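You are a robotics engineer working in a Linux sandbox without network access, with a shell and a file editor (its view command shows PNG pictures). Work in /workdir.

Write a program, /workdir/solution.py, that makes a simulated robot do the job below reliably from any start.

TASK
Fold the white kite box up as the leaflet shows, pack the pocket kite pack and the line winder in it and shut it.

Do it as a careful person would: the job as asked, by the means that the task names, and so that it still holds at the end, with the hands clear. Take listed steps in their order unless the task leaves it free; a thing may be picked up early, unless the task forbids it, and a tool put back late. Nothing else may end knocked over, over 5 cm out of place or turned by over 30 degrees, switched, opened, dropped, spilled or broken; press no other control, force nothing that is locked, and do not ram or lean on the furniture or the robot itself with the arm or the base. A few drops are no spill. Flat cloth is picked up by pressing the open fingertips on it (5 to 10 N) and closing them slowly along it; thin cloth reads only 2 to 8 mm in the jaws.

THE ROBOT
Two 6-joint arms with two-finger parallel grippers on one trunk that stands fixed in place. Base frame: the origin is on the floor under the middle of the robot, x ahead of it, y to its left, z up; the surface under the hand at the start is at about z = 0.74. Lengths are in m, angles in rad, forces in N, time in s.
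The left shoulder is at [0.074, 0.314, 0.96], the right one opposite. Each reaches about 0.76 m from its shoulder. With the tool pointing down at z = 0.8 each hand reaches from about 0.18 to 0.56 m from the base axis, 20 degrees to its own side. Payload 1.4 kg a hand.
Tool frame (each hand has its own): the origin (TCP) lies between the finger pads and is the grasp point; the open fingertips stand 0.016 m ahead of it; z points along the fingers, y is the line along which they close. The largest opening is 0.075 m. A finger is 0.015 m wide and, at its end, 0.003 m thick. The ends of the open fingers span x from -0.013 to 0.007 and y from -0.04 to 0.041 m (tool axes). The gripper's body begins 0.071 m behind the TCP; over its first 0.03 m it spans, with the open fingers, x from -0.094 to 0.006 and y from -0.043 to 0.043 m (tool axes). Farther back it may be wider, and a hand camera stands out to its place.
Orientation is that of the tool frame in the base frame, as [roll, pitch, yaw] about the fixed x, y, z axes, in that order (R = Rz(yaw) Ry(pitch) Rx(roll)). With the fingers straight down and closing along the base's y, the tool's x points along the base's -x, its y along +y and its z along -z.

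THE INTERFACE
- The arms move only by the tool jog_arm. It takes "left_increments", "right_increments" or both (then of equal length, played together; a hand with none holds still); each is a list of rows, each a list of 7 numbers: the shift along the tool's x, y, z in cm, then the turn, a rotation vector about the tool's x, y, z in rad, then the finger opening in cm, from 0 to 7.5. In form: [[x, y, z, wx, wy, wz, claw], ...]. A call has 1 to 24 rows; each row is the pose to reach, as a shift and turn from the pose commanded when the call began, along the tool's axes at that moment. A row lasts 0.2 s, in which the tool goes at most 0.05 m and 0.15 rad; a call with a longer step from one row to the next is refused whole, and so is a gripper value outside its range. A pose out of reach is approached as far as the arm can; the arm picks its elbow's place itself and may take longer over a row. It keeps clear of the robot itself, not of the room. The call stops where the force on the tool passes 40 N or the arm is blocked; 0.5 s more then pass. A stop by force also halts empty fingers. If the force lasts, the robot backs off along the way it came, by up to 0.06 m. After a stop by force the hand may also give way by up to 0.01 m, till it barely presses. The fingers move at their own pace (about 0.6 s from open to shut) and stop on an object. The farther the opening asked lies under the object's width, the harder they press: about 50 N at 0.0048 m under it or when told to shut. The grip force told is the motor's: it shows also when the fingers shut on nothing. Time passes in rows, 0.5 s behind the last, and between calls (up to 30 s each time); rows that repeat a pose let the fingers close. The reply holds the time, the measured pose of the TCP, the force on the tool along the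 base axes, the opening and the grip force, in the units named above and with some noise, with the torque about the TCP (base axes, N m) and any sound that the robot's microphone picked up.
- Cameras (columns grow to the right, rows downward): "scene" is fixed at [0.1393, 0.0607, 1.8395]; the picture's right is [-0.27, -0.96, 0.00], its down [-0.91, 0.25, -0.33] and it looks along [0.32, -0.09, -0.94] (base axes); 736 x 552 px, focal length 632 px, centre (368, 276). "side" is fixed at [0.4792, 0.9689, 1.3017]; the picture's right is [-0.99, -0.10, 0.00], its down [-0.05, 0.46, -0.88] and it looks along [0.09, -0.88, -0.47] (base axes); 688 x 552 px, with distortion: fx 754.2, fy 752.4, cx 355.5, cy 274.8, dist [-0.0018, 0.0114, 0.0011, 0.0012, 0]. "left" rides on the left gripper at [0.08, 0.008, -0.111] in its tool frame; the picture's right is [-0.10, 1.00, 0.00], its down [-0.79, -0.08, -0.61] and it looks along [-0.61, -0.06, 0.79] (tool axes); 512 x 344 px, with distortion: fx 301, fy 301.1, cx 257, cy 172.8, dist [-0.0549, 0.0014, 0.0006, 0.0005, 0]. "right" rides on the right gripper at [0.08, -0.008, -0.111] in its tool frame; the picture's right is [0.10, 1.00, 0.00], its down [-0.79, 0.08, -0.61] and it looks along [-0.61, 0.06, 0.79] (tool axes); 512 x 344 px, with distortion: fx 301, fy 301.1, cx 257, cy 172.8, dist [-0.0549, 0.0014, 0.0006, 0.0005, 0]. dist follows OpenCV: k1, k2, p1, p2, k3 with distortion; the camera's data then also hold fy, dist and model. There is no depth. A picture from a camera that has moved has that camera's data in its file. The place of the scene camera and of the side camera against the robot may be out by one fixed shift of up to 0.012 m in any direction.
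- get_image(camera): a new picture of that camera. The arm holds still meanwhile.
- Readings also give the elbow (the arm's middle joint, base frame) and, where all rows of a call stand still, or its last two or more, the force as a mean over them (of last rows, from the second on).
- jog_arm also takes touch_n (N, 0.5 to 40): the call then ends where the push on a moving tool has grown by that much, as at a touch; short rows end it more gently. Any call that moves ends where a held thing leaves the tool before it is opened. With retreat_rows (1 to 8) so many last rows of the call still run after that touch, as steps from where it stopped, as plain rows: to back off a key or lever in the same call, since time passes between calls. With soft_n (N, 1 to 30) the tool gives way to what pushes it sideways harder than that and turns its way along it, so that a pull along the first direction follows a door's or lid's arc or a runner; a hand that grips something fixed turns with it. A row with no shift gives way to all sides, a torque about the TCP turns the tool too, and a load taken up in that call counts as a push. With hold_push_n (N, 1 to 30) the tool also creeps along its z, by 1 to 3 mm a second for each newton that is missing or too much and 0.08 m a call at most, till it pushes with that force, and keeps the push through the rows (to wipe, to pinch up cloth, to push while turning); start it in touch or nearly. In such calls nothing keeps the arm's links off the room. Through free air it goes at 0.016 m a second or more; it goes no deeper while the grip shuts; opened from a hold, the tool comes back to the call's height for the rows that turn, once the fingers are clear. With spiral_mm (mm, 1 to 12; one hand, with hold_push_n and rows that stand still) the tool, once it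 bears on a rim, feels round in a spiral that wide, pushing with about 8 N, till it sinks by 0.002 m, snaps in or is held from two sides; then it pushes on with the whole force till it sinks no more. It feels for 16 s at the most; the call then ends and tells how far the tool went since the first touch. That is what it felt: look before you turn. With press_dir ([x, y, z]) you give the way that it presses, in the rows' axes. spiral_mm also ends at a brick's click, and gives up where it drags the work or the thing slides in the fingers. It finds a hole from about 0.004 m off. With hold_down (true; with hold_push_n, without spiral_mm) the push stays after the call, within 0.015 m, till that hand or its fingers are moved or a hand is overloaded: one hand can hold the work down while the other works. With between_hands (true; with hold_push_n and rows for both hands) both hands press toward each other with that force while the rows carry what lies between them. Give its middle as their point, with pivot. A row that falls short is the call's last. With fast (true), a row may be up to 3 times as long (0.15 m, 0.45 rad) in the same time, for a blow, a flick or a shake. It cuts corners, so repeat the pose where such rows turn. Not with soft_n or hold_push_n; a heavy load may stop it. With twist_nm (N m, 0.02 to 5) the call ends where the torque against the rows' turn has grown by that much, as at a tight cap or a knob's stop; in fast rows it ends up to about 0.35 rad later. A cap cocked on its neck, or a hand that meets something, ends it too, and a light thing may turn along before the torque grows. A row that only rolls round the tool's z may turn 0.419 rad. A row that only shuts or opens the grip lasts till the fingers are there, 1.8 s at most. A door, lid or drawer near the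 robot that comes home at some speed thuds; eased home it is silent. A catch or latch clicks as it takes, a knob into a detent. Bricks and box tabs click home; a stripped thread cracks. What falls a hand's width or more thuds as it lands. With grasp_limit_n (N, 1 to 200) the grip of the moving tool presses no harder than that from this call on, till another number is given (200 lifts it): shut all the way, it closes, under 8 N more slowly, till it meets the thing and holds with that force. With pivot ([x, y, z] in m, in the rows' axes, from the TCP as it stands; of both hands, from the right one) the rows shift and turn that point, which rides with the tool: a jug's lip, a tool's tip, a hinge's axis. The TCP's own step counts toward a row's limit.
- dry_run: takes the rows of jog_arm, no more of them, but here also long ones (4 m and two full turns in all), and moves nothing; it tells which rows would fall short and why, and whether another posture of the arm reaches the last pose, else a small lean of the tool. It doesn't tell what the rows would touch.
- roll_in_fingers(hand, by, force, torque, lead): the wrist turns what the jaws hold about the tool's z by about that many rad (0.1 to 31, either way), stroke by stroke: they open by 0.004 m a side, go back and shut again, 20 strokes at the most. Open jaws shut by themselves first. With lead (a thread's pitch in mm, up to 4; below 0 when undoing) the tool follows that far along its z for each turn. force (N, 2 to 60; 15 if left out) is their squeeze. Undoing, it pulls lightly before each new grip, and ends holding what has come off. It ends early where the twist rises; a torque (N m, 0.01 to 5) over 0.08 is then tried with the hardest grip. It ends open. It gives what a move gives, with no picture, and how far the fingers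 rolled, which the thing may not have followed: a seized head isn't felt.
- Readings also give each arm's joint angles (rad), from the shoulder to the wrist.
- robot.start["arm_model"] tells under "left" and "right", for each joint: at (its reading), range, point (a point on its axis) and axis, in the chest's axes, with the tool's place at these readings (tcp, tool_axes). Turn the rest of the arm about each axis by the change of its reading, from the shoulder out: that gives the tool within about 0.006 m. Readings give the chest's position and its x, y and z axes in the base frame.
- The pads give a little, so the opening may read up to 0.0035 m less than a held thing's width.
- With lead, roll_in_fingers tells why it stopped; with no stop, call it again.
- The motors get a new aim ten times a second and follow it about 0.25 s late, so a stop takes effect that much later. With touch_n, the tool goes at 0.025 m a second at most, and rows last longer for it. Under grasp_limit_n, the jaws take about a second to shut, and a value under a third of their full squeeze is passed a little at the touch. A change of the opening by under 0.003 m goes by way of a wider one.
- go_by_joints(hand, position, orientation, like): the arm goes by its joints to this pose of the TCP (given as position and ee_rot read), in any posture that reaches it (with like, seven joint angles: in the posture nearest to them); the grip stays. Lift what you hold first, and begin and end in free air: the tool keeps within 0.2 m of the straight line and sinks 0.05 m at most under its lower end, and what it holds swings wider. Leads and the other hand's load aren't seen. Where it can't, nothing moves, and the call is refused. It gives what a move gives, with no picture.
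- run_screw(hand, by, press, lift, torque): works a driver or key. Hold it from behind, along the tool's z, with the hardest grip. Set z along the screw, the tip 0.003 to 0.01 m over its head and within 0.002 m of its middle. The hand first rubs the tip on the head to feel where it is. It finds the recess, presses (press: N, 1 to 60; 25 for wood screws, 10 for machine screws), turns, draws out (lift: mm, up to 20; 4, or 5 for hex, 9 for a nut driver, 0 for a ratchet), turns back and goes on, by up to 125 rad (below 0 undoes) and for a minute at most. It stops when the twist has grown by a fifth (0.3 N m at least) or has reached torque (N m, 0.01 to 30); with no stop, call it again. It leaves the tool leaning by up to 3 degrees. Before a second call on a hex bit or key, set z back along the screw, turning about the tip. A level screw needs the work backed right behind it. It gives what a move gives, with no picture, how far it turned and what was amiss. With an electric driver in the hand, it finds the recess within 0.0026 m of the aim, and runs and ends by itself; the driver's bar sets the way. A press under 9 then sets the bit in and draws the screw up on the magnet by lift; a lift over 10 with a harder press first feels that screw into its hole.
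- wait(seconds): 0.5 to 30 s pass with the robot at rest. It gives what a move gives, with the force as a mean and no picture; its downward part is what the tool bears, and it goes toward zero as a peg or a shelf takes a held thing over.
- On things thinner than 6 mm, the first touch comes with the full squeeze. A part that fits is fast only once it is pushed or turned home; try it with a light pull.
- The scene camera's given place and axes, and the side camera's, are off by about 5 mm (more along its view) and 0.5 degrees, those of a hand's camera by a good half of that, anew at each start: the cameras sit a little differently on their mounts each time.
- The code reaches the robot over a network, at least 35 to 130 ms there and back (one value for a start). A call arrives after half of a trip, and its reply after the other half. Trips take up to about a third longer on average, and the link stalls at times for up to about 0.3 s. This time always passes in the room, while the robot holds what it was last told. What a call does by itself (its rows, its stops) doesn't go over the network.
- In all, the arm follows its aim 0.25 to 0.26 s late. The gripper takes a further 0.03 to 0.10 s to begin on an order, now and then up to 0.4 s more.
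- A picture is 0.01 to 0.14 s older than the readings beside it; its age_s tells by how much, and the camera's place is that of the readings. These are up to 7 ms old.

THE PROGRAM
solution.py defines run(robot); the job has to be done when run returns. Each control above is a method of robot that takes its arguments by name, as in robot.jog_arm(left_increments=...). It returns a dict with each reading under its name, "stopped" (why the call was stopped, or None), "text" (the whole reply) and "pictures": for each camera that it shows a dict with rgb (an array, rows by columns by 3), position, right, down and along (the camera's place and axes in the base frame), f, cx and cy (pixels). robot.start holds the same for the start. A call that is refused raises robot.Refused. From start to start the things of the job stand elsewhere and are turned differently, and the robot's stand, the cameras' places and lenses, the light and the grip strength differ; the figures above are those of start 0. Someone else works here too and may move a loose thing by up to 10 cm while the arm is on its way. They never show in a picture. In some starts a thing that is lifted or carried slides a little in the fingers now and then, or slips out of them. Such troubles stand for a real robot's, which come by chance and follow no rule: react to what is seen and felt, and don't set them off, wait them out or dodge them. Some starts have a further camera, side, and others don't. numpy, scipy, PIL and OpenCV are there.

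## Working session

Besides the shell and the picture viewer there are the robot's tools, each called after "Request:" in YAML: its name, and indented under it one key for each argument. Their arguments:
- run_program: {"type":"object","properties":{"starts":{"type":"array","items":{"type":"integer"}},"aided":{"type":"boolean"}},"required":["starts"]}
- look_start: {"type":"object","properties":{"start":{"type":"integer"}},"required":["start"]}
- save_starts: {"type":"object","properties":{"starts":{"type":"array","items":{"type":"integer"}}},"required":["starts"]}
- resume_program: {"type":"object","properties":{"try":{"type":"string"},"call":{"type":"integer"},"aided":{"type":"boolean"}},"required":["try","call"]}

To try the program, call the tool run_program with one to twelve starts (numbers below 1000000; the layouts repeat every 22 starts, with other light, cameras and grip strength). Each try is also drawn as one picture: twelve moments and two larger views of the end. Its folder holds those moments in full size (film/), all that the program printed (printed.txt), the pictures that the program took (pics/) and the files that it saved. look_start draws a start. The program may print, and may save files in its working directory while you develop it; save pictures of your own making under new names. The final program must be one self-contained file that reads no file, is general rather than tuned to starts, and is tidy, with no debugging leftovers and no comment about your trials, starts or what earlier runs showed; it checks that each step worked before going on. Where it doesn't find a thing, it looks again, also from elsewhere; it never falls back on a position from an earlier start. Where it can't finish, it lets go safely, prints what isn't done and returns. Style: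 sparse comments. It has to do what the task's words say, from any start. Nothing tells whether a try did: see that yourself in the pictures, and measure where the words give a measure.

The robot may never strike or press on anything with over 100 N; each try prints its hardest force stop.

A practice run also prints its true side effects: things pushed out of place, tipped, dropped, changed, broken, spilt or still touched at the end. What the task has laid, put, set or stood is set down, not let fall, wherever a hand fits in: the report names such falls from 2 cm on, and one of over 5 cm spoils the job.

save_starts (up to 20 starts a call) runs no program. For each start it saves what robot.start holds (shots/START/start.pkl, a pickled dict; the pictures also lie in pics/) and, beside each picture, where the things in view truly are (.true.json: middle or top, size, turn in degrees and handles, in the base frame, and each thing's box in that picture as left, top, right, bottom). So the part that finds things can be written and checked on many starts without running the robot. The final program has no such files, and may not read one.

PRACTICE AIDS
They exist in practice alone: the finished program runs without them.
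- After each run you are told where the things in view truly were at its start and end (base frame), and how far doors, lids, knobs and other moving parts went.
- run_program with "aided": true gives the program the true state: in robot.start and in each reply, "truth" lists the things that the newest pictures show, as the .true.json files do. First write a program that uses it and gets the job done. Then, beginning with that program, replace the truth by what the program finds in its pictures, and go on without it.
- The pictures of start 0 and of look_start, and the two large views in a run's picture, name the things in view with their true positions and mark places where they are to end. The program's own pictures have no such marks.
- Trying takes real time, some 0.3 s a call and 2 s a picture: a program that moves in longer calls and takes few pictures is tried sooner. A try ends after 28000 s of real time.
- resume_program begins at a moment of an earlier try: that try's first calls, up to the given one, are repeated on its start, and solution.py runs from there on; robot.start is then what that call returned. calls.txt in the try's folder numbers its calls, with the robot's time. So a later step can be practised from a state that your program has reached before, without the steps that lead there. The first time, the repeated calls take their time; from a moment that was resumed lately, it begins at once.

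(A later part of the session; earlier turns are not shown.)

```bash
cd /workdir && cp -r dev old/dev_074 && cat dev/rep.sh && wc -l dev/*.py && dev/rep.sh 074 | head -200
```

```text
#!/bin/bash
# short report of a run: retries and troubles only
for d in /workdir/runs/$1_start*; do echo "=== ${d##*_start}: $(awk '/^== state/{printf "%s ",$5+0}' $d/log.txt)"; grep -E "TROUBLE|FAILED|^END|NOTE|TRACKFAIL|^out of" $d/log.txt | grep -vE "held thing left|heard: click|^  NOTE [0-9]+ [a-z_]+:[0-9]+ [lr][0-9]+( [lr][0-9]+)?$|TRACKFAIL( w[+-])+$" | cut -c1-${2:-130} | head -${3:-8}; done
   137 dev/a_geo.py
   154 dev/b_model.py
   287 dev/c_fit.py
   193 dev/d_robot.py
    26 dev/dry.py
     3 dev/e1.py
    32 dev/e2.py
   123 dev/e_room.py
    11 dev/ed.py
   173 dev/f_sight.py
   356 dev/h_fold.py
   234 dev/i_pack.py
   227 dev/j_job.py
    61 dev/lib0.py
    40 dev/mosaic.py
    22 dev/sheet.py
    48 dev/t_cal.py
    41 dev/t_cal2.py
    18 dev/t_cal3.py
    18 dev/t_cal4.py
    37 dev/t_cal5.py
    47 dev/t_cal6.py
    38 dev/t_cal7.py
    25 dev/t_cal8.py
    13 dev/t_find.py
    31 dev/t_geo.py
    25 dev/t_lib.py
    28 dev/t_look.py
    48 dev/t_reach.py
    27 dev/t_scan.py
    28 dev/t_stiff.py
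     8 dev/t_walls.py
   140 dev/x_dev.py
  2699 total
=== 23: 113 143 187 212 248 269 334 415 438 460 527 587 
  NOTE 273 scoop:1125 stopped in row 2 (right hand): the force on the tool passed its limit at 40 N (the readings are from after t
  TRACKFAIL tuck
END [415, 6] -88  92.4 86.8 83.4
=== 24: 
TROUBLE 54 Trouble('the line winder is not found') ['get_ready:1695', 'set_aside:1446', 'new:1971', 'find:1062']
TROUBLE 74 Trouble('the line winder is not found') ['get_ready:1695', 'set_aside:1446', 'new:1971', 'find:1062']
FAILED 78 Trouble('the line winder is not found') ['carry_out:1864', 'get_ready:1695', 'set_aside:1446', 'new:1971', 'find:1062']
=== 26: 146 180 224 249 285 306 366 419 441 464 531 708 
TROUBLE 659 Trouble('the lid does not stay shut') ['close:1837', 'attempts:1679']
END [407, -5] -90  87.4 91.2 83.6
=== 28: 112 142 186 211 247 269 326 378 400 422 489 537 
  NOTE 263 unhold:1171 right hand out of reach, approached as far as the arm can: row 5 (row 5: the arm would meet the other arm; 
  NOTE 305 latch:1368 right hand out of reach, approached as far as the arm can: row 1 (row 1: the arm can't take that pose from t
  TRACKFAIL front
END [396, -1] -89  92.2 87.0 83.8
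=== 29: 140 170 214 239 301 322 399 458 481 503 570 618 
  NOTE 326 scoop:1125 stopped in row 1 (right hand): the force on the tool passed its limit at 40 N (the readings are from after t
END [408, -5] -89  92.5 86.8 85.3
=== 31: 114 144 188 213 249 271 336 395 417 439 506 558 
  NOTE 265 unhold:1171 right hand out of reach, approached as far as the arm can: row 5 (row 5: the arm would meet the other arm; 
  TRACKFAIL lid
END [414, -1] -86  92.2 87.0 83.6
=== 32: 135 165 209 234 270 292 345 397 419 441 508 563 
  NOTE 286 unhold:1171 right hand out of reach, approached as far as the arm can: row 4 (row 4: the arm would meet the other arm; 
  NOTE 300 scoop:1125 stopped in row 2 (right hand): the force on the tool passed its limit at 40 N (the readings are from after t
END [400, -5] -88  91.8 87.5 83.6
=== 33: 125 155 199 224 260 282 350 407 430 472 539 592 
  NOTE 276 unhold:1171 right hand out of reach, approached as far as the arm can: row 5 (row 5: the arm would meet the other arm; 
  TRACKFAIL front
END [389, -1] -88  93.4 85.7 83.5
=== 34: 100 136 180 205 370 391 
  NOTE 108 scoop:1125 stopped in row 4 (left hand): the force on the tool passed its limit at 40 N (the readings are from after th
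TROUBLE 313 Trouble('an ear does not stay in') ['fold_ears:1752', 'attempts:1679']
  TRACKFAIL t+ i+
  TRACKFAIL t+ i+
  TRACKFAIL t+ i+
  TRACKFAIL t+ i+
  TRACKFAIL t+ i+
TROUBLE 764 Trouble('a side wall does not click home') ['<lambda>:1879', 'fold_side:1781', 'attempts:1679']
=== 35: 111 145 189 214 250 271 337 390 413 435 502 558 
  TRACKFAIL tuck
END [421, -1] -88  91.9 87.4 83.5
=== 36: 120 150 194 219 269 290 356 414 437 459 526 
  TRACKFAIL tuck
  TRACKFAIL tuck
  TRACKFAIL fe-
  NOTE 294 scoop:1125 stopped in row 2 (right hand): the force on the tool passed its limit at 40 N (the readings are from after t
  TRACKFAIL w+ w- tuck
TROUBLE 667 Trouble("a pose is out of the left hand's reach") ['close:1838', 'hold_rim:1605', 'hold:1164', 'travel:873']
TROUBLE 676 Trouble("a pose is out of the left hand's reach") ['close:1838', 'hold_rim:1605', 'hold:1164', 'travel:873']
FAILED 680 Trouble("a pose is out of the left hand's reach") ['carry_out:1864', 'close:1838', 'hold_rim:1605', 'hold:1164', 'trave
=== 37: 104 134 178 203 239 261 329 383 405 427 494 
  NOTE 255 unhold:1171 right hand out of reach, approached as far as the arm can: row 5 (row 5: the arm would meet the other arm; 
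  NOTE 297 latch:1368 right hand out of reach, approached as far as the arm can: row 1 (row 1: the arm can't take that pose from t
  TRACKFAIL w- front
  TRACKFAIL w- front
  TRACKFAIL w- front
  TRACKFAIL w- front
  TRACKFAIL w- front
TROUBLE 622 Trouble('the lid does not stay shut') ['close:1837', 'attempts:1679']
```

```bash
cd /workdir && cat dev/j_job.py
```

```text
ACROSS = pose(turn(EZ, 160), (425, 85, TABLE))
SQUARE = pose(turn(EZ, -90), (400, 0, TABLE))
CLOSER = pose(turn(EZ, -92), (398, 0, TABLE))


class Job(Packer):
    """The leaflet's steps, each repeated till a look shows it done."""

    def __init__(self, robot):
        super().__init__(robot)
        self.left, self.right = self.arms.values()
        self.broken = False

    def attempts(self, done, what, count=4):
        for attempt in range(count):
            if done():
                return
            yield attempt
        if not done():
            raise Trouble(what)

    def expect(self, name, angle, low, high, busy=()):
        self.box = self.box.bent({name: angle})
        self.look({name: (low, high)}, busy)

    def near(self, goal, distance, angle):
        off = inverse(goal) @ self.box.T
        return np.linalg.norm(off[:2, 3]) < distance and abs(heading(off[:3, 0])) < angle

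    def get_ready(self):
        self.clear_view()
        self.find_box()
        if not self.sightings:
            self.calibrate(5)
        for name in SIZES:
            self.set_aside(name, 335)
        for _ in self.attempts(lambda: self.near(ACROSS, 14, 5), "the blank does not slide into place", 12):
            self.drag(self.drag_plan(ACROSS))
            self.find_box()
        self.clear_view()
        self.calibrate(9)

    def raise_front(self):
        for _ in self.attempts(lambda: self.box.angle("front") > 14, "the front wall does not rise"):
            self.scoop(self.left, self.box.crease("front", 45), 58.8)
            self.expect("front", 22, 0, 60)
        for attempt in self.attempts(lambda: self.box.angle("front") > 84, "the front wall does not stand", 3):
            self.pinch_fold(self.left, self.box.crease("front", 30), self.box.angle("front"), 159 + 3 * attempt, -20)
            self.box = self.box.bent({"front": 89, ("front ear", 1): -14, ("front ear", -1): -14})
            self.look({"front": (10, 110)})

    def raise_back(self):
        for _ in self.attempts(lambda: self.box.angle("back") > 53, "the back wall does not rise", 5):
            if not self.broken:
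                self.tip_up(self.left)
                self.box = self.box.bent({"back": 22})
            self.level_base(self.left)
            self.look({"back": (0, 85)}, [self.left])
            self.broken = self.box.angle("back") > 13
            if self.broken:
                self.push_back_wall(self.right)
                self.box = self.box.bent({"back": 59})
            self.unhold(self.left)
            if self.broken:
                self.look({"back": (10, 85)})
        for attempt in self.attempts(lambda: self.box.angle("back") > 76, "the back wall does not stand"):
            self.bring_to(ACROSS, 40, 12)
            self.swing_back_wall(self.left, 149 + attempt)
            self.box = self.box.bent({"back": 80, "lid": 5})
            self.look({"back": (40, 100), "lid": (-10, 25), "tuck": (-10, 50)})

    def bring_to(self, goal, distance=10, angle=4):
        for _ in self.attempts(lambda: self.near(goal, distance, angle), "the box does not slide into place", 6):
            self.slide(goal)
            self.look()

    def hand_at(self, side):
        return self.right if side > 0 else self.left

    def hold_floor(self, arm):
        self.hold(arm, self.box.T @ pose(turn(EX, 10) @ leaning(90 + arm.side * 90, 70, -1), (-arm.side * 42, -8, 3)))

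    def open_sides(self):
        return [side for side in (1, -1) if side not in self.latched]

    def fold_ears(self, least=79):
        for side in self.open_sides():
            arm, walls = self.hand_at(side), ("front", "back")

            def out():
                return [wall for wall in walls if self.box.angle((wall + " ear", side)) < least]

            for attempt in self.attempts(lambda: not out(), "an ear does not stay in"):
                self.bring_to(SQUARE, 16, 6)
                self.hold_floor(self.other(arm))
                for wall in out():
                    self.fold_ear(arm, wall, side, 152 + 4 * attempt)
                    self.box = self.box.bent({(wall + " ear", side): 88})
                self.unhold(self.other(arm))
                self.look({**{wall: (60, 95) for wall in walls}, **{(wall + " ear", side): (-20, 108) for wall in walls}})

    def stand_walls(self):
        def low():
            return [wall for wall, least in (("back", 77), ("front", 84.5)) if self.box.angle(wall) < least]

        for attempt in self.attempts(lambda: not low(), "the long walls do not stand upright"):
            side = (-1, 1)[attempt % 2]
            arm = self.hand_at(side)
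            self.bring_to(SQUARE, 16, 6)
            self.hold_floor(self.other(arm))
            for wall in low():
                self.stand_wall(arm, wall, side, 93)
                self.let_go(arm)
                self.box = self.box.bent({wall: 88 if wall == "front" else 81})
            self.unhold(self.other(arm))
            self.look({"front": (62, 96), "back": (62, 96), ("front ear", side): (50, 100), ("back ear", side): (50, 100)})
            self.fold_ears(70)

    def fold_side(self, side):
        arm, mate = self.hand_at(side), self.hand_at(-side)
        outer, top, inner = ((part, side) for part in ("outer", "top", "inner"))
        for _ in self.attempts(lambda: side in self.latched, "a side wall does not click home"):
            self.bring_to(SQUARE, 16, 6)
            if self.box.angle(outer) < 35:
                self.fold_ears(70)
                if not self.latched:
                    self.stand_walls()
                for _ in self.attempts(lambda: self.box.angle(inner) > 9, "an inner wall does not rise"):
                    self.scoop(arm, self.box.crease(inner, -15), 56.4, 33, (side,), 22 * side)
                    self.expect(inner, 15, 0, 45)
            self.hold_base(mate, -side)
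            prop = self.box.angle("back") < 85.5 and not self.latched
            clicked = self.roll_side(arm, side, prop)
            self.let_go(mate) if prop else self.unhold(mate)
            if clicked:
                self.latched.add(side)
                self.box = self.box.bent({outer: 89.5, top: 82, inner: 97.5, "back": 87, ("front ear", side): 90, ("back ear", side): 90})
                self.look()
            else:
                self.box = self.box.bent({outer: 53, top: 55, inner: 60})
                self.look({outer: (0, 96), top: (0, 100), inner: (0, 115), "front": (62, 96), "back": (62, 96)})

    def pack(self, name, v, lean):
        for _ in self.attempts(lambda: self.in_box(name) is not None, f"the {name} is not in the box"):
            self.bring_to(SQUARE, 16, 6)
            self.set_aside(name, 0)
            arm = self.nearer(self.things[name])
            if self.take(arm, name):
                self.put(arm, name, v, lean)
            self.look()

    def fold_flaps(self):
        for arm in (self.right, self.left):
            name = ("wing", -arm.side)
            for attempt in self.attempts(lambda: self.pushed.get(name, 0) > 149 and self.box.angle(name) > 68,
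                                         "a wing of the lid does not stay folded", 3):
                self.bring_to(SQUARE, 12, 4)
                self.hold_tuck(self.other(arm))
                self.fold_wing(arm, 156 + 4 * attempt)
                self.let_go(self.other(arm), 34, 45)
                self.expect(name, 91, 0, 115)
        for _ in self.attempts(lambda: self.box.angle("tuck") > 52, "the tuck flap does not stay folded", 3):
            self.bring_to(CLOSER, 13, 4.5)
            self.fold_tuck(self.right)
            self.box = self.box.bent({"tuck": 65, "lid": 2})
            self.look({"lid": (-25, 20), "tuck": (0, 100)})

    def is_shut(self):
        return self.box.angle("lid") > 78 and max(lid_gap(view, self.box) for view in self.views[1:]) < 4

    def close(self):
        for _ in self.attempts(lambda: self.box.angle("lid") > 26, "the lid does not come down", 3):
            self.bring_to(CLOSER, 14, 5)
            self.hold_rim(self.left)
            self.lower_lid(self.right)
            self.unhold(self.left)
            self.expect("lid", 36, -10, 60)
        for attempt in self.attempts(self.is_shut, "the lid does not stay shut", 5):
            self.hold_rim(self.left)
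            tucked = self.box.angle("lid") > 68 or self.tuck_in(self.right)
            if tucked:
                self.press_lid(self.right, 8 + 10 * min(attempt, 2))
                self.box = self.box.bent({"tuck": 88, "lid": 91})
            self.unhold(self.left)
            self.note(self.robot.wait(seconds=10))
            self.look({"lid": (20, 96)})

    def let_all_go(self):
        for arm in self.arms.values():
            if arm in self.held:
                self.travel(arm, raised(self.held[arm], 60), speed=120)
                self.move({arm: [Step(self.held.pop(arm))]}, 28)
                self.let_go(arm, 74)
            elif self.clearance(arm, [arm.aim.T], arm.width) < 12:
                self.let_go(arm, min(arm.width + 14, 75), 60)
        self.park()

    def carry_out(self, step, tries=3):
        """Does a step; after trouble it frees the hands, looks and begins the step anew. Returns what went wrong."""
        trouble = None
        for _ in range(tries):
            try:
                if trouble and self.views:
                    self.look()
                return step()
            except (Trouble, self.robot.Refused) as error:
                trouble = error
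                self.probe(error)
            with suppress(Trouble, self.robot.Refused):
                self.let_all_go()
        return trouble

    def steps(self):
        return [("find and place the blank", self.get_ready),
                ("raise the front wall", self.raise_front),
                ("raise the back wall", self.raise_back),
                ("turn the box", lambda: self.bring_to(SQUARE)),
                ("fold the ears in", self.fold_ears),
                ("stand the long walls up", self.stand_walls),
                ("fold the right side wall", lambda: self.fold_side(1)),
                ("fold the left side wall", lambda: self.fold_side(-1)),
                ("pack the kite pack", lambda: self.pack(PACK, 28, 16)),
                ("pack the line winder", lambda: self.pack(WINDER, -24, -6)),
                ("fold the lid's flaps", self.fold_flaps),
                ("shut the lid", self.close)]
```

```bash
cd /workdir && cat dev/i_pack.py
```

```text
class Packer(Folder):
    """Packs the things, folds the lid's flaps and shuts the box."""

    def __init__(self, robot):
        super().__init__(robot)
        self.carried, self.held, self.pushed = None, {}, {}

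    def nearer(self, T):
        return self.arms["left" if T[1, 3] > 0 else "right"]

    def handy(self, place, clear):
        """Whether a thing there is in easy reach and, if asked, out of the way of the folding."""
        reach = np.hypot(place[0] - 60, abs(place[1]) - 300)
        return reach < 480 and place[0] > 320 and abs(place[1]) > clear

    def set_aside(self, name, clear):
        """Slides a thing to a free and handy part of the table."""
        for _ in range(3):
            view = self.find(name)
            T = self.things[name]
            if self.handy(T[:3, 3], clear):
                return
            (wood,), grid = view.from_above([np.maximum(-view.card, 0) * (1 - view.red)], vec(450, 0, TABLE), (250, 720), 10)
            wood[np.linalg.norm(grid - T[:3, 3], axis=2) < 85] = 1
            room = cv2.distanceTransform((wood > 0.6).astype(np.uint8), cv2.DIST_L2, 3) * 10
            spots = [p for p, r in zip(grid.reshape(-1, 3), room.ravel())
                     if r > 65 and p[1] * T[1, 3] > 0 and p[0] > 350 and self.handy(p + 30 * EX, clear + 25)]
            if not spots:
                return
            top = T[:3, 3]
            goal = min(spots, key=lambda p: np.linalg.norm(p - top))
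            arm, corner = self.nearer(T), vec(min(top[0], goal[0] + 60), goal[1], top[2])
            del self.things[name]
            points = np.vstack([np.linspace(top, corner, 5), np.linspace(corner, vec(*goal[:2], top[2]), 3)[1:]])
            self.drag({arm: [self.pointing(arm, p) for p in points]}, 6)
            self.clear_view()

    def take(self, arm, name):
        """Picks a thing up across its width; tells whether it is in the hand."""
        _, width, height = SIZES[name]

        def hand(T, flip):
            return pose(frame(-EZ, flip * T[:3, 0]), (*T[:2, 3], TABLE + height - 12))

        T = self.things[name]
        flip = self.best_flip(arm, lambda flip: [Step(hand(T, flip))])
        self.travel(arm, hand(T, flip) @ pose(None, (30, 0, -100)), 74)
        score, T = self.pin(self.shoot(arm.hand), name, T, 24)
        if score < 0.45:
            return False
        grasp = hand(T, flip)
        self.move({arm: [Step(raised(grasp, 45)), Step(raised(grasp, 18))]})
        self.move({arm: [Step(grasp)]}, 40)
        self.move({arm: [Step(grasp, 0)]}, rest=6, grasp_limit_n=40)
        if not width - 12 < arm.width < width + 4:
            self.let_go(arm, 74)
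            return False
        del self.things[name]
        self.carried, self.held = inverse(arm.pose) @ T, {arm: grasp}
        self.move({arm: [Step(raised(grasp, 20)), Step(raised(grasp, 95))]})
        return True

    def put(self, arm, name, v, lean):
        """Sets the held thing down in the box, at v from its middle."""
        _, width, height = SIZES[name]

        def hand(v, rise, lean):
            rise += height - 9 + width / 2 * abs(sind(lean))
            return placed(self.box.T, (0, v, rise), tilted(90 + lean, -arm.side)).T

        way = [hand(v / 4, 85, max(lean, 8)), hand(v / 2, 42, (lean + max(lean, 4)) / 2), hand(v, 20, lean), hand(v, 0, lean)]
        self.travel(arm, way[0], speed=120)
        self.held = {}
        if arm.width < width - 14:
            return
        view = self.shoot(arm.hand)
        view.T = hand(0, 0, 0) @ inverse(arm.pose) @ view.T
        score, T = self.pin(view, name, hand(0, 0, 0) @ self.carried, 30, True)
        slid = apply(inverse(hand(0, 0, 0)), T[:3, 3])[0] if score > 0.35 else 0
        self.probe(f"slid {slid:.0f} score {score:.2f}")
        way = [T @ pose(None, (-slid, 0, 0)) for T in way]
        self.move({arm: [Step(T) for T in way[:3]]}, 60)
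        self.move({arm: [Step(way[3]), Step(way[3], None, -2 * EZ)]}, 25)
        self.move({arm: [Step(way[3], arm.width + 9)]}, rest=4)
        self.move({arm: [Step(T) for T in way[2::-1]]}, 70)

    def in_box(self, name):
        """Where the last look shows the thing in the box, in the box's frame; None if it does not."""
        middle = apply(self.box.T, (0, 0, 3 + SIZES[name][2]))
        score, T = max((find_thing(view, name, middle, (45, 45), 3, range(0, 360, 6), True) for view in self.views), key=lambda found: found[0])
        self.probe(f"slid in box {name[-4:]} {score:.2f} {apply(inverse(self.box.T), T[:3, 3]).round()} {wrap(heading(T[:3, 0]) - heading(self.box.T[:3, 0])):.0f}")
        return inverse(self.box.T) @ T if score > 0.4 else None

    def on_tuck(self, arm, along, lean, lid, fold, torque=0.0, pull=0.0):
        side, C = -arm.side, self.box.bent({"lid": lid}).crease("tuck", -along * arm.side)
        step = placed(C, 25 * ray(fold), tilted(fold, side, lean * side), 0, -pull * EZ)
        step.wrench[3:] += C[:3, 0] * (torque + 0.025 * pull * cosd(fold))
        return step

    def hold_tuck(self, arm, along=34.0, leans=(52, 60), later=()):
        """Pinches the tuck flap with a lean of the hand that also suits the later angles of lid and flap."""
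        def steps(lean):
            now = self.on_tuck(arm, along, lean, self.box.angle("lid"), self.box.angle("tuck"))
            return arm, [now, Step(backed(now.T, 48))] + [self.on_tuck(arm, along, lean, *row) for row in later]

        lean, = self.pick(steps, leans, enough=0.15)
        self.grip(arm, steps(lean)[1][0].T, 40, 48, 55)
        return lean

    def fold_tuck(self, arm, end=123.0):
        """Turns the pinched tuck flap over; the lid leans back so that the hand can follow."""
        first, free = self.box.angle("lid"), 0.68 * (end - 17)
        over = np.array([(first, self.box.angle("tuck"), 0, 0), (first, 20, 0.3, 2.5), (0, 50, 0.25, 2.5),
                         (-25, 92, 0.18, 4), (-46, end, 0.2, 3.5)])
        back = np.array([over[-1], (-35, free, 0, 0), (11, free - 10, 0, -2.5), (-2, free - 5, 0, 0)])
        lean = self.hold_tuck(arm, 0, (34, 40, 28, 46), back)
        self.hold_rim(self.other(arm))
        for way, pause in ((over, 4), (back, 0.5)):
            for a, b in zip(way, way[1:]):
                self.move({arm: [self.on_tuck(arm, 0, lean, *row) for row in np.linspace(a, b, 6)[1:]]}, 60, rest=2)
            self.probe("fold")
            self.note(self.robot.wait(seconds=pause))
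        self.let_go(arm, 34, 55)
        self.unhold(self.other(arm))

    def push_round(self, arm, name, along, radius, end, hand, need, held=None):
        """Pushes a panel round its crease with the shut fingers, a little at a time, as hard as it takes.
        hand and need give the hand's turn and the force at an angle; the other hand may have pinched the lid at held."""
        mate, angle, extra, C = self.other(arm), self.box.angle(name), 0.0, self.box.crease(name, along)

        def crease():
            return C if held is None else mate.pose @ inverse(held) @ C

        def thickness(angle):
            return HALF + np.abs(ray(angle + 90) @ hand(angle)) @ vec(7.5, 3, 0)

        def step(angle, gap=0.0, push=0.0):
            point = radius * ray(angle) - (gap + thickness(angle)) * ray(angle + 90)
            return placed(crease(), point, hand(angle), 0, push * ray(angle + 86))

        def play(steps, speed):
            paths = {arm: steps}
            if held is not None:
                back = [-0.9 * s.wrench[:3] for s in steps]
                paths[mate] = [Step(held, 0, f, np.cross(s.T[:3, 3] - held[:3, 3], f) / 1300) for s, f in zip(steps, back)]
            self.move(paths, speed, rest=1)

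        near = step(angle, 15).T
        self.travel(arm, max(raised(near, 30), backed(near, 40), key=arm.margin), 0)
        play([step(angle, 10)], 70)
        for _ in range(12):
            goal = min(angle + min(22, 1400 / radius), end)
            play([step(a, 0, need(a) + extra) for a in ((angle + goal) / 2, goal)], 50)
            tip = apply(inverse(crease()), arm.pose[:3, 3])[1:]
            angle = goal + wrap(heading(tip) - goal) + np.degrees(thickness(goal) / np.linalg.norm(tip))
            extra = np.clip(extra + np.clip(0.003 * radius * (goal - angle), -2, 1.0), -1, 105 / radius)
            self.probe(f"goal {goal:.0f} got {angle:.0f} r {np.linalg.norm(tip):.0f} extra {extra:.1f}")
            if angle > end - 3:
                break
        self.note(self.robot.wait(seconds=3))
        free = 0.68 * (angle - 17) - min(14, 500 / radius)
        play([step(a) for a in np.linspace(angle, free, 6)] + [Step(backed(step(free, 4).T, 55))], 80)
        self.pushed[name] = max(angle, self.pushed.get(name, 0))

    def fold_wing(self, arm, end=151.0):
        side = -arm.side
        self.push_round(arm, ("wing", side), 166, 35, end, lambda a: tilted(np.interp(a, (0, 60, 150), (-7, 15, 50)), side, -30 * side),
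                        lambda a: np.interp(a, (0, 35, 70, 150), (2, 4.5, 3, 3.8)), self.other(arm).aim.T)

    def lower_lid(self, arm, end=74.0):
        side = -arm.side
        self.push_round(arm, "lid", 36 * side, 92, end,
                        lambda a: tilted(np.interp(a, (0, 68), (-13, 8)), side, np.interp(a, (0, 50), (64, 25)) * side),
                        lambda a: np.interp(a, (-20, 15, 70), (1.5, 3, 2)))

    def hold_rim(self, arm):
        side = -arm.side
        self.hold(arm, placed(self.box.T, (90.5 * side, -22, 65), leaning(90 - 90 * side, 58)).T, 15)

    def on_lid(self, arm, angle, elevation, opening, gap=0.0, press=0.0, reach=29.0):
        """The rear finger on the lid, at reach from the tuck flap's crease."""
        side, ahead = -arm.side, ray(angle + 90)
        R = tilted(elevation, side, np.interp(angle, (48, 76), (33, 18)) * side)
        point = (LID - reach) * ray(angle) - (gap + HALF + abs(ahead @ R[:, 0]) * 6) * ahead
        return placed(self.box.crease("lid"), point, R, opening, press * ahead, -side * opening / 2)

    def squeezed(self, arm):
        """The tuck flap's angle between the jaws, from where the fingertips are."""
        rear, front = (apply(inverse(self.box.crease("lid")) @ arm.pose, (0, s * arm.side * arm.width / 2, 0))[1:] for s in (1, -1))
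        lid = heading(rear) + np.degrees(3 / np.linalg.norm(rear))
        flap = front - LID * ray(lid)[1:]
        return (heading(flap) + np.degrees(3 / np.linalg.norm(flap)) - lid) % 360

    def tuck_in(self, arm, fold=118.0):
        """The jaws squeeze lid and tuck flap together over their crease and lower them till the flap is behind the
        front wall. A flap that is squeezed too far loses the spring that keeps the lid shut."""
        def run(*rows, speed=40):
            steps = [self.on_lid(arm, *row) for a, b in zip(rows, rows[1:]) for row in np.linspace(a, b, 5)[1:]]
            self.move({arm: steps}, speed, rest=2, grasp_limit_n=40)
            return rows[-1]

        def astride(angle, fold):
            return angle, angle - 90 + fold / 2, 58 * cosd(fold / 2), 0, 0

        first, free = min(self.box.angle("lid"), 42), self.box.angle("tuck")
        above = (first, max(astride(first, free)[1], -8), 64, 8, 0)
        self.travel(arm, raised(self.on_lid(arm, *above).T, 32), 64)
        self.move({arm: [self.on_lid(arm, *above)]}, 70)
        now = run(above, astride(first + 5, free), astride(first + 7, 95), astride(first + 7, 116))
        for angle, press in ((first + 7, 0), (first + 7, 0), (52, 0.5), (58, 1), (66, 1.2), (76, 1.5)):
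            found, opening = self.squeezed(arm), now[2]
            self.probe(f"tuck {found:.0f}")
            if angle > 55 and not 100 < found < 170:
                self.let_go(arm, 64)
                return False
            if abs(found - fold) > 3:
                opening = np.clip(opening + 0.33 * (found - fold), max(opening - 6, 17), 36)
            now = run(now, (angle, angle - 28, opening, 0, press))
        run(now, (78, 8, 48, 0, 2), (86, 0, 64, 0, 2.5), speed=30)
        return True

    def press_lid(self, arm, seconds):
        if self.box.angle("lid") > 68:
            self.travel(arm, self.on_lid(arm, 78, 0, 64, 25).T, 64)
            self.move({arm: [self.on_lid(arm, 78, 0, 64, 2)]}, 50)
        self.move({arm: [self.on_lid(arm, 88, 0, 64, press=2.5), self.on_lid(arm, 92, 0, 64, press=8)]}, 25)
        self.probe("pressed")
        self.note(self.robot.wait(seconds=seconds))
        self.move({arm: [self.on_lid(arm, angle, 0, 64) for angle in (90, 80)]}, 12)
        self.unhold(arm, 55)
```

```bash
cd /workdir && cat dev/h_fold.py
```

```text
def ray(angle):
    return vec(0, cosd(angle), sind(angle))


def placed(C, point, R, opening=None, force=(0, 0, 0), finger=0.0):
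    """Step in frame C that puts a fingertip, `finger` along the tool's y, on the point."""
    lever = R @ vec(0, finger, 0)
    force = C[:3, :3] @ vec(*force)
    return Step(C @ pose(R, vec(*point) - lever), opening, force, np.cross(C[:3, :3] @ lever / 1000, force))


def tilted(elevation, flip, lean=0.0):
    """Hand that points at a crease from this elevation, its jaws across the crease; lean is toward +x."""
    return frame(-(ray(elevation) * cosd(lean) + EX * sind(lean)), flip * EX)


class Folder(Watcher):
    """The strokes that raise and fold panels."""

    def ease(self, arm, steps):
        """Least distance of a stroke from the joints' limits and from the robot's own body."""
        margin = min(arm.margin(step.T) for step in steps)
        if margin < 0:
            return margin
        balls = np.vstack([arm_balls(arm, step.T, 0)[12:] for step in steps])
        return min(margin, (room_clearance(balls) + 3) / 60)

    def pick(self, make, *choices, enough=0.3):
        """The first choice that is easy to reach, else the easiest; make gives its arm and steps."""
        ease, _, choice = max((min(self.ease(*make(*c)), enough), -i, c) for i, c in enumerate(product(*choices)))
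        if ease < 0:
            raise Trouble("a stroke is out of reach")
        return choice

    def best_flip(self, arm, make):
        return self.pick(lambda flip: (arm, make(flip)), (1, -1))[0]

    def scoop(self, arm, C, length, top=48.0, flips=(1, -1), lean=0.0, inset=9.0, press=16.0):
        """Raises a flat panel: one fingertip presses behind the crease while the other takes the panel's edge,
        rocks it up a little and comes back for a deeper hold."""
        wide = min(75.0, length + inset + 7)

        def step(flip, angle, span, opening, back, height=0.0, inner=press, outer=0.0):
            R = tilted(90 + angle, flip, lean)
            made = placed(C, (0, -back, HALF + height + 7.5 * abs(R[2, 0])), R, opening, (0, 0, -inner), flip * span / 2)
            made.wrench += placed(C, (0, 0, 0), R, 0, (0, 0, -outer), -flip * span / 2).wrench
            return made

        flip, = self.pick(lambda flip: (arm, [step(flip, a, 60, 0, inset) for a in (0, top)]), flips)
        self.travel(arm, step(flip, -2.5, wide, wide, inset, 40).T, wide)
        self.move({arm: [step(flip, -2.5, wide, wide, inset, 9, 0)]})
        self.move({arm: [step(flip, -3, wide, wide, inset, 0, 0), step(flip, -3, wide, wide, inset, outer=3)]}, 28)
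        for angle, back in ((22, inset), (top, 6), (top, 5)):
            if back < inset:
                self.move({arm: [step(flip, -3, wide, wide, back, outer=2)]})
            self.move({arm: [step(flip, -3, length + back - 1, 0, back, outer=2)]}, 25, rest=5, grasp_limit_n=14)
            span = arm.width
            held = span > length - 14
            if held:
                self.move({arm: [step(flip, a, span - a / 12, 0, back - a / 16) for a in np.linspace(0, angle, 4)[1:]]})
                held = arm.width > min(span, length) - 10
            if held and angle == top:
                self.note(self.robot.wait(seconds=3))
            self.move({arm: [step(flip, angle, wide, wide, 5, inner=0.6 * press)]}, 60)
            if held and angle == top:
                break
        self.move({arm: [step(flip, top, wide, wide, 5, 15, 0), step(flip, top, wide, wide, 0, 65, 0)]})
        return held

    def pinch_fold(self, arm, C, start, end, lean=0.0, radius=34.0):
        """Pinches a raised panel and turns it about its crease."""
        def step(flip, angle, opening, radius=radius, push=0.0):
            return placed(C, radius * ray(angle), tilted(angle, flip, lean), opening, -push * ray(angle))

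        first, free = max(start, 42), 0.68 * (end - 17)
        flip = self.best_flip(arm, lambda flip: [step(flip, a, 0) for a in np.linspace(first, end, 5)])
        self.travel(arm, step(flip, first, 55, radius + 50).T, 55)
        self.move({arm: [step(flip, first, 55)]}, 70)
        self.move({arm: [step(flip, first, 0)]}, rest=5, grasp_limit_n=35)
        if arm.width > 0.5:
            self.move({arm: [step(flip, a, 0, push=2) for a in np.linspace(first, end, 12)]}, 80)
            self.note(self.robot.wait(seconds=5))
            self.move({arm: [step(flip, a, 0) for a in np.linspace(end, free, 6)]}, 80)
        else:
            free = first
        self.move({arm: [step(flip, free, 40)]}, rest=2)
        self.move({arm: [step(flip, free, 40, radius + 55)]})

    def grip(self, arm, T, opening, distance, force):
        self.travel(arm, backed(T, distance), opening)
        self.move({arm: [Step(T, opening)]}, 70)
        self.move({arm: [Step(T, 0)]}, rest=5, grasp_limit_n=force)

    def hold(self, arm, T, press=14.0):
        self.travel(arm, raised(T, 45), 0)
        self.move({arm: [Step(raised(T, 9))]}, 70)
        if not self.move({arm: [Step(T), Step(T, 0, -press * EZ)]}, 26):
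            self.move({arm: [Step(arm.aim.T, 0, -0.8 * press * EZ)]}, 26)

    def unhold(self, arm, height=70.0):
        T = arm.aim.T
        self.move({arm: [Step(T), Step(raised(T, height))]})

    def rocked(self, tip):
        """The box with its base tipped up about the back crease."""
        hinge = self.box.crease("back")
        return Box(about(hinge[:3, 3], hinge[:3, 0], -tip) @ self.box.T, {**self.box.angles, "back": tip})

    def tip_up(self, arm, end=54.0, free=22.0):
        """Breaks the back wall's crease: one hand keeps that wall flat while the other tips the base up by the front wall."""
        mate, wall = self.other(arm), self.box.angle("front")

        def step(tip, opening=0, radius=34.0):
            angle = wall - max(tip - free, 0) / 6
            return placed(self.rocked(tip).crease("front", 45), radius * ray(angle), tilted(angle, -1, -30), opening)

        self.hold(mate, placed(self.box.crease("back", -30), (0, 13, HALF + 2), tilted(43, 1)).T, 15)
        self.travel(arm, step(0, radius=88).T, 45)
        self.move({arm: [step(0, 45)]}, 70)
        self.move({arm: [step(0)]}, rest=5, grasp_limit_n=35)
        self.move({arm: [step(tip) for tip in np.linspace(0, end, 7)[1:]]}, 60)
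        self.note(self.robot.wait(seconds=3))
        self.move({arm: [step(tip) for tip in np.linspace(end, free, 4)[1:]]}, 60)
        self.let_go(arm, 45, 70)
        T = mate.aim.T
        self.move({mate: [Step(T), Step(backed(raised(T, 25), 50))]})

    def level_base(self, arm):
        """Presses the base onto the table; it rocks up while the lid lies low."""
        def hand(tip, lean, rise=0.0):
            point = apply(self.rocked(tip).T, (30, -10, 3 + rise))
            return pose(self.box.T[:3, :3] @ frame((0, sind(lean), -cosd(lean)), EX), point)

        flat, low = self.box, self.box.angle("back") < 38
        lean, tip = (-16, 24) if low else (10, 0)
        way = [hand(tip, lean, 62), hand(tip, lean, 8), hand(tip / 2, lean / 2, 7), hand(0, 4, 7), hand(0, 4), hand(0, 22)]
        self.box = self.rocked(tip) if low else flat
        self.travel(arm, way[0], 0)
        self.box = flat
        self.move({arm: [Step(T) for T in way[1:4]]}, 80)
        self.move({arm: [Step(way[4]), Step(way[4], 0, -8 * EZ), Step(way[5], 0, -14 * EZ)]}, 28)

    def push_back_wall(self, arm, along=35.0):
        """Gets under the lid and pushes the back wall up, while the other hand holds the base down."""
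        C = self.box.crease("back")

        def step(flip, radius, angle, push=0.0):
            point = radius * ray(angle) + 4 * ray(angle - 90) + along * np.interp(radius, (60, 190), (1, -0.3)) * EX
            R = tilted(np.interp(angle, (25, 80, 120), (40, 38, 72)), flip)
            return placed(C, point, R, 0, push * (ray(angle + 90) - 0.2 * ray(angle)))

        way = [(225, 8), (190, 7), (190, 25, 0.5), (175, 45, 1), (150, 62, 1), (130, 72, 1.2), (90, 76, 1.5)]
        way += [(52, angle, 3.3) for angle in (78, 92, 105, 121)]
        flip = self.best_flip(arm, lambda flip: [step(flip, *row) for row in way])
        self.travel(arm, step(flip, *way[0]).T, 0)
        self.move({arm: [step(flip, *row) for row in way]}, 70)
        self.note(self.robot.wait(seconds=4))
        self.move({arm: [step(flip, *row) for row in ((52, 100, 2), (52, 80, 1), (52, 56), (130, 45))]}, 70)

    def swing_back_wall(self, arm, end):
        """Pinches the tuck flap and swings lid and back wall far over, with the base pressed to the table."""
        first, fold, free = self.box.angle("back"), self.box.angle("tuck"), 0.68 * (end - 17)

        def step(lean, angle, press=0.0):
            C = self.box.bent({"back": angle}).crease("tuck")
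            return Step(placed(C, 24 * ray(fold), tilted(fold, 1, lean)).T, 0, -press * EZ)

        lean, = self.pick(lambda lean: (arm, [step(lean, a) for a in np.linspace(first, end, 5)]), (40, 50, 32))
        self.clear_view(self.other(arm))
        self.grip(arm, step(lean, first).T, 55, 55, 45)
        self.move({arm: [step(lean, a, 3.5) for a in np.linspace(first + 2, end, 16)]}, 90)
        self.probe("pushed")
        self.note(self.robot.wait(seconds=5))
        self.move({arm: [step(lean, a, 1) for a in np.linspace(end, free, 10)]}, 110)
        self.let_go(arm, 55, 60)

    def slide(self, goal):
        """Takes the box by its raised front wall and slides it."""
        start, angle = self.box.T, self.box.angle("front")
        grip = inverse(start) @ self.box.crease("front")

        def step(T, along, flip, lean, opening=0, radius=33.0):
            return placed(T @ grip, along * EX + radius * ray(angle), tilted(angle, flip, lean), opening)

        def way(share, arm, *hold):
            stages = [blend(start, goal, s) for s in np.linspace(0, share, 7)]
            return arm, [step(start, *hold, 45, 80)] + [step(T, *hold) for T in stages] + [step(stages[-1], *hold, 30, 80)]

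        share, arm, *hold = self.pick(way, (1, 0.7, 0.45), self.arms.values(), (35, -35), (1, -1), (0, 20, -20), enough=0.15)
        above, *steps, away = way(share, arm, *hold)[1]
        self.park(self.other(arm))
        self.travel(arm, above.T, 45)
        self.move({arm: [Step(steps[0].T, 45)]}, 70)
        self.move({arm: steps[:1]}, rest=5, grasp_limit_n=35)
        self.move({arm: steps}, 70, rest=2)
        self.box = Box(blend(start, goal, share), self.box.angles)
        self.move({arm: [Step(steps[-1].T, 30)]}, rest=3)
        self.move({arm: [away]})

    def fold_ear(self, arm, wall, side, end=152.0):
        """Pushes an ear round with the shut fingers, low down, so that the wall stays as it is."""
        toward, roll, swing = (1, (-18, -12, 2), (-6, 2, 18)) if wall == "front" else (-1, (-60, -60, -60), (3, -8, -38))
        hinge = vec(90 * side, -(56.5 + 15 * cosd(self.box.angle(wall))) * toward, 16)

        def step(angle, radius=36.0, gap=0.0, push=0.0):
            along, ahead = (vec(side * cosd(a), toward * sind(a), 0) for a in (angle, angle + 90))
            R = leaning(90 - side * (90 - np.interp(angle, (0, 60, 150), swing)), 50) @ turn(EZ, np.interp(angle, (0, 60, 150), roll) * side)
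            gap += HALF + np.abs(ahead @ R) @ vec(7.5, 3, 0)
            return placed(self.box.T, hinge + radius * along - gap * ahead, R, 0, push * ahead)

        first = self.box.angle((wall + " ear", side))
        self.travel(arm, raised(backed(step(first, 42, 17).T, 35), 15), 0)
        self.move({arm: [step(first, 42, 15)] + [step(a, push=1) for a in np.linspace(first + 10, end, 10)]}, 60)
        self.probe("ear")
        self.note(self.robot.wait(seconds=4))
        self.move({arm: [step(a) for a in np.linspace(end, 75, 6)] + [Step(backed(step(70).T, 60))]}, 80)

    def hold_base(self, arm, side):
        """Presses the base down near the side wall on this side."""
        self.hold(arm, placed(self.box.crease(("outer", side), -8), (0, -56, HALF + 3), tilted(74, side, 24 * side)).T)

    def stand_wall(self, arm, wall, side, end=92.0):
        """Pinches an ear that is folded in and draws its wall upright by it."""
        C, first = self.box.crease(wall), self.box.angle(wall)
        along, lean, up, inward = (90 * side, 38, 31, 32) if wall == "back" else (-90 * side, -24, 18, 40)

        def step(angle, opening=0):
            point = along * EX + up * ray(angle) + inward * ray(angle + 90)
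            out = ray(angle + lean)
            return placed(C, point, frame(-out, ray(angle + lean + (90 if wall == "back" else -90))), opening)

        self.travel(arm, backed(step(first).T, 65), 28)
        self.move({arm: [step(first, 28)]}, 70)
        self.move({arm: [step(first)]}, rest=5, grasp_limit_n=35)
        self.move({arm: [step(a) for a in np.linspace(first, end, 4)[1:]]}, 30, rest=2)

    def let_go(self, arm, opening=28, distance=70):
        T = arm.aim.T
        self.move({arm: [Step(T, opening)]}, rest=3)
        self.move({arm: [Step(backed(T, distance))]})

    def roll_side(self, arm, side, prop):
        """Brings a side wall up; one finger rolls its inner wall over the ears while the other backs it."""
        C = self.box.crease(("outer", side), -6)

        def step(point, elevation, opening=0.0, lean=29.0, force=(0, 0, 0), finger=side):
            return placed(C, point, tilted(elevation, side, lean * side), opening, force, finger * opening / 2)

        def face(outer, top, inner, radius):
            slope = outer + top + inner
            return 59 * ray(outer) + 6.8 * ray(outer + top) + radius * ray(slope) + 3 * ray(slope - 90), ray(slope + 90)

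        def push(shape, force, *hand):
            point, normal = face(*shape)
            return step(point, *hand, force=force * normal)

        def span(shape, backing):
            point, gap = face(*shape)[0], vec(0, *backing) - face(*shape)[0]
            return step(point, heading(gap[1:]) + 90, np.linalg.norm(gap))

        def behind(outer, radius, elevation, lean, force=0.0):
            return step(radius * ray(outer) + 3 * ray(outer - 90), elevation, 62, lean, force * ray(outer + 90), -side)

        sprung = self.box.angle(("outer", side)) > 35
        if sprung:
            self.travel(arm, backed(behind(22, 62, 36, 12).T, 45), 62)
            self.move({arm: [behind(22, 62, 36, 12), behind(36, 44, 36, 12), behind(60, 42, 40, 20, 1), behind(88, 42, 46, 29, 2)]}, 50)
        else:
            self.travel(arm, step((0, 150, 22), 40, 0, 0).T, 0)
            self.move({arm: [step((0, y, z), 40, 0, 0) for y, z in ((138, 8), (132, 3.5), (126, 2), (111, 2))]}, 36)
            self.move({arm: [push((10, 5, 20, 42), 1, 40, 0, 0), push((25, 8, 22, 34), 1, 42, 0, 5)]}, 60)
            self.move({arm: [Step(arm.aim.T, 64)]}, rest=4)
            self.move({arm: [push((48, 12, 24, 26), 1.5, 44, 64, 12), push((68, 18, 24, 18), 2, 46, 64, 20),
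                             push((86, 30, 24, 13), 2.5, 50, 64), push((90, 58, 22, 13), 3, 53, 64)]}, 50)
        if prop:
            self.unhold(self.other(arm))
            self.stand_wall(self.other(arm), "back", -side, 87.5)
        if sprung:
            self.move({arm: [span((90, 85, 45, 30), (3, 28))]}, 30)
        else:
            self.move({arm: [push((90, top, 22, 12), 4, 55, 60) for top in (75, 90, 105)]}, 20, rest=3)
            self.move({arm: [push((90, 98, 35, 24), 2.5, 56, 52)]}, 30)
        self.move({arm: [span((90, 96, 50, 34), (4, 22)), span((90, 94, 62, 39), (2, 20))]}, 30)
        self.probe("rolled")
        return self.latch(arm, *(step((0, -3.4, z), 90).T for z in (22, 11)))

    def latch(self, arm, high, low):
        """Squeezes the rolled wall a little further each time till its tabs click into their slots."""
        goal = self.clicks + 2

        def squeeze(gap):
            if self.clicks < goal:
                self.move({arm: [Step(high, arm.width + 3.2)]}, 40)
                self.move({arm: [Step(high, gap)]}, rest=4, grasp_limit_n=45)

        for first, enough in ((11.5, 14.5), (0, 10), (0, 9)):
            for _ in range(4):
                if arm.width > enough:
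                    squeeze(first)
            for gap in (11, 10.3, 9.7, 9.1, 8.5, 7.8):
                squeeze(gap)
                if self.clicks < goal:
                    self.move({arm: [Step(high, None, -4 * EZ), Step(low)]}, 25, rest=2)
        self.probe(f"gap w {arm.width:.1f} clicks {self.clicks - goal + 2}")
        self.move({arm: [Step(arm.aim.T, 30)]}, rest=3)
        self.move({arm: [Step(raised(arm.aim.T, 80))]})
        return self.clicks >= goal - 1

    def drag_plan(self, goal):
        """Two points of the blank on which the hands can slide it as far toward the goal as possible."""
        spots = [(u, v) for u in (-190, -125, 125, 190) for v in (-30, 30)]
        spots += [(u, v) for u in (-60, 60) for v in (-88, 0, 88, 145, 200)] + [(0, 250)]
        now = self.box.T
        whole = abs(wrap(heading(goal[:3, 0]) - heading(now[:3, 0])))
        for share in min(1, 48 / max(whole, 1)) * vec(1, 0.7, 0.45, 0.25):
            stages = [blend(now, goal, s) for s in np.linspace(0, share, 5)]
            for T in stages[1:]:
                T[0, 3] -= max(0, Box(T).corners()[:, 0].max() - BACK_OF_ROOM + 12)
            choices = {}
            for arm in self.arms.values():
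                choices[arm] = []
                for spot in spots:
                    track = [self.pointing(arm, apply(T, (*spot, 3))) for T in stages]
                    if min(T[0, 3] for T in track) > 325 and min(arm.margin(T) for T in track[::2]) > 0.2:
                        choices[arm].append((track, spot))
            best = None
            for a, p in choices[self.arms["left"]]:
                for b, q in choices[self.arms["right"]]:
                    apart = min(A[1, 3] - B[1, 3] for A, B in zip(a, b))
                    score = min(np.hypot(p[0] - q[0], p[1] - q[1]), 300) + 0.3 * apart
                    if apart > 140 and (best is None or score > best[0]):
                        best = (score, dict(zip(self.arms.values(), (a, b))))
            if best:
                return best[1]
        raise Trouble("the hands find no hold to slide the blank")

    def pointing(self, arm, point):
        """Hand over a point of the table, leaning back toward its shoulder where the point is far."""
        out = vec(point[0] - arm.kin.points[0][0], point[1] - arm.kin.points[0][1], 0)
        lean = np.interp(np.linalg.norm(out), (420, 640), (0, 40))
        return pose(frame(unit(out) * sind(lean) - EZ * cosd(lean), -EX), point)

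    def drag(self, tracks, press=7.0):
        """Slides what lies under the fingertips along their tracks."""
        if any(ball_gap(arm_balls(arm, raised(track[0], 40), 0), arm_balls(self.other(arm), self.other(arm).aim.T, 0)) < 60
               for arm, track in tracks.items()):
            self.park()
        for arm, track in tracks.items():
            self.travel(arm, raised(track[0], 40), 0)
        self.move({arm: [Step(raised(track[0], 8))] for arm, track in tracks.items()})
        self.move({arm: [Step(track[0]), Step(track[0], 0, -press * EZ)] for arm, track in tracks.items()}, 28)
        self.move({arm: [Step(B, 0, press * (0.5 * unit(B[:3, 3] - A[:3, 3] + 0.01 * EX) - EZ)) for A, B in zip(track, track[1:])]
                   for arm, track in tracks.items()}, 55)
        self.move({arm: [Step(track[-1], 0, -0.5 * press * EZ), Step(raised(track[-1], 50))] for arm, track in tracks.items()})
```

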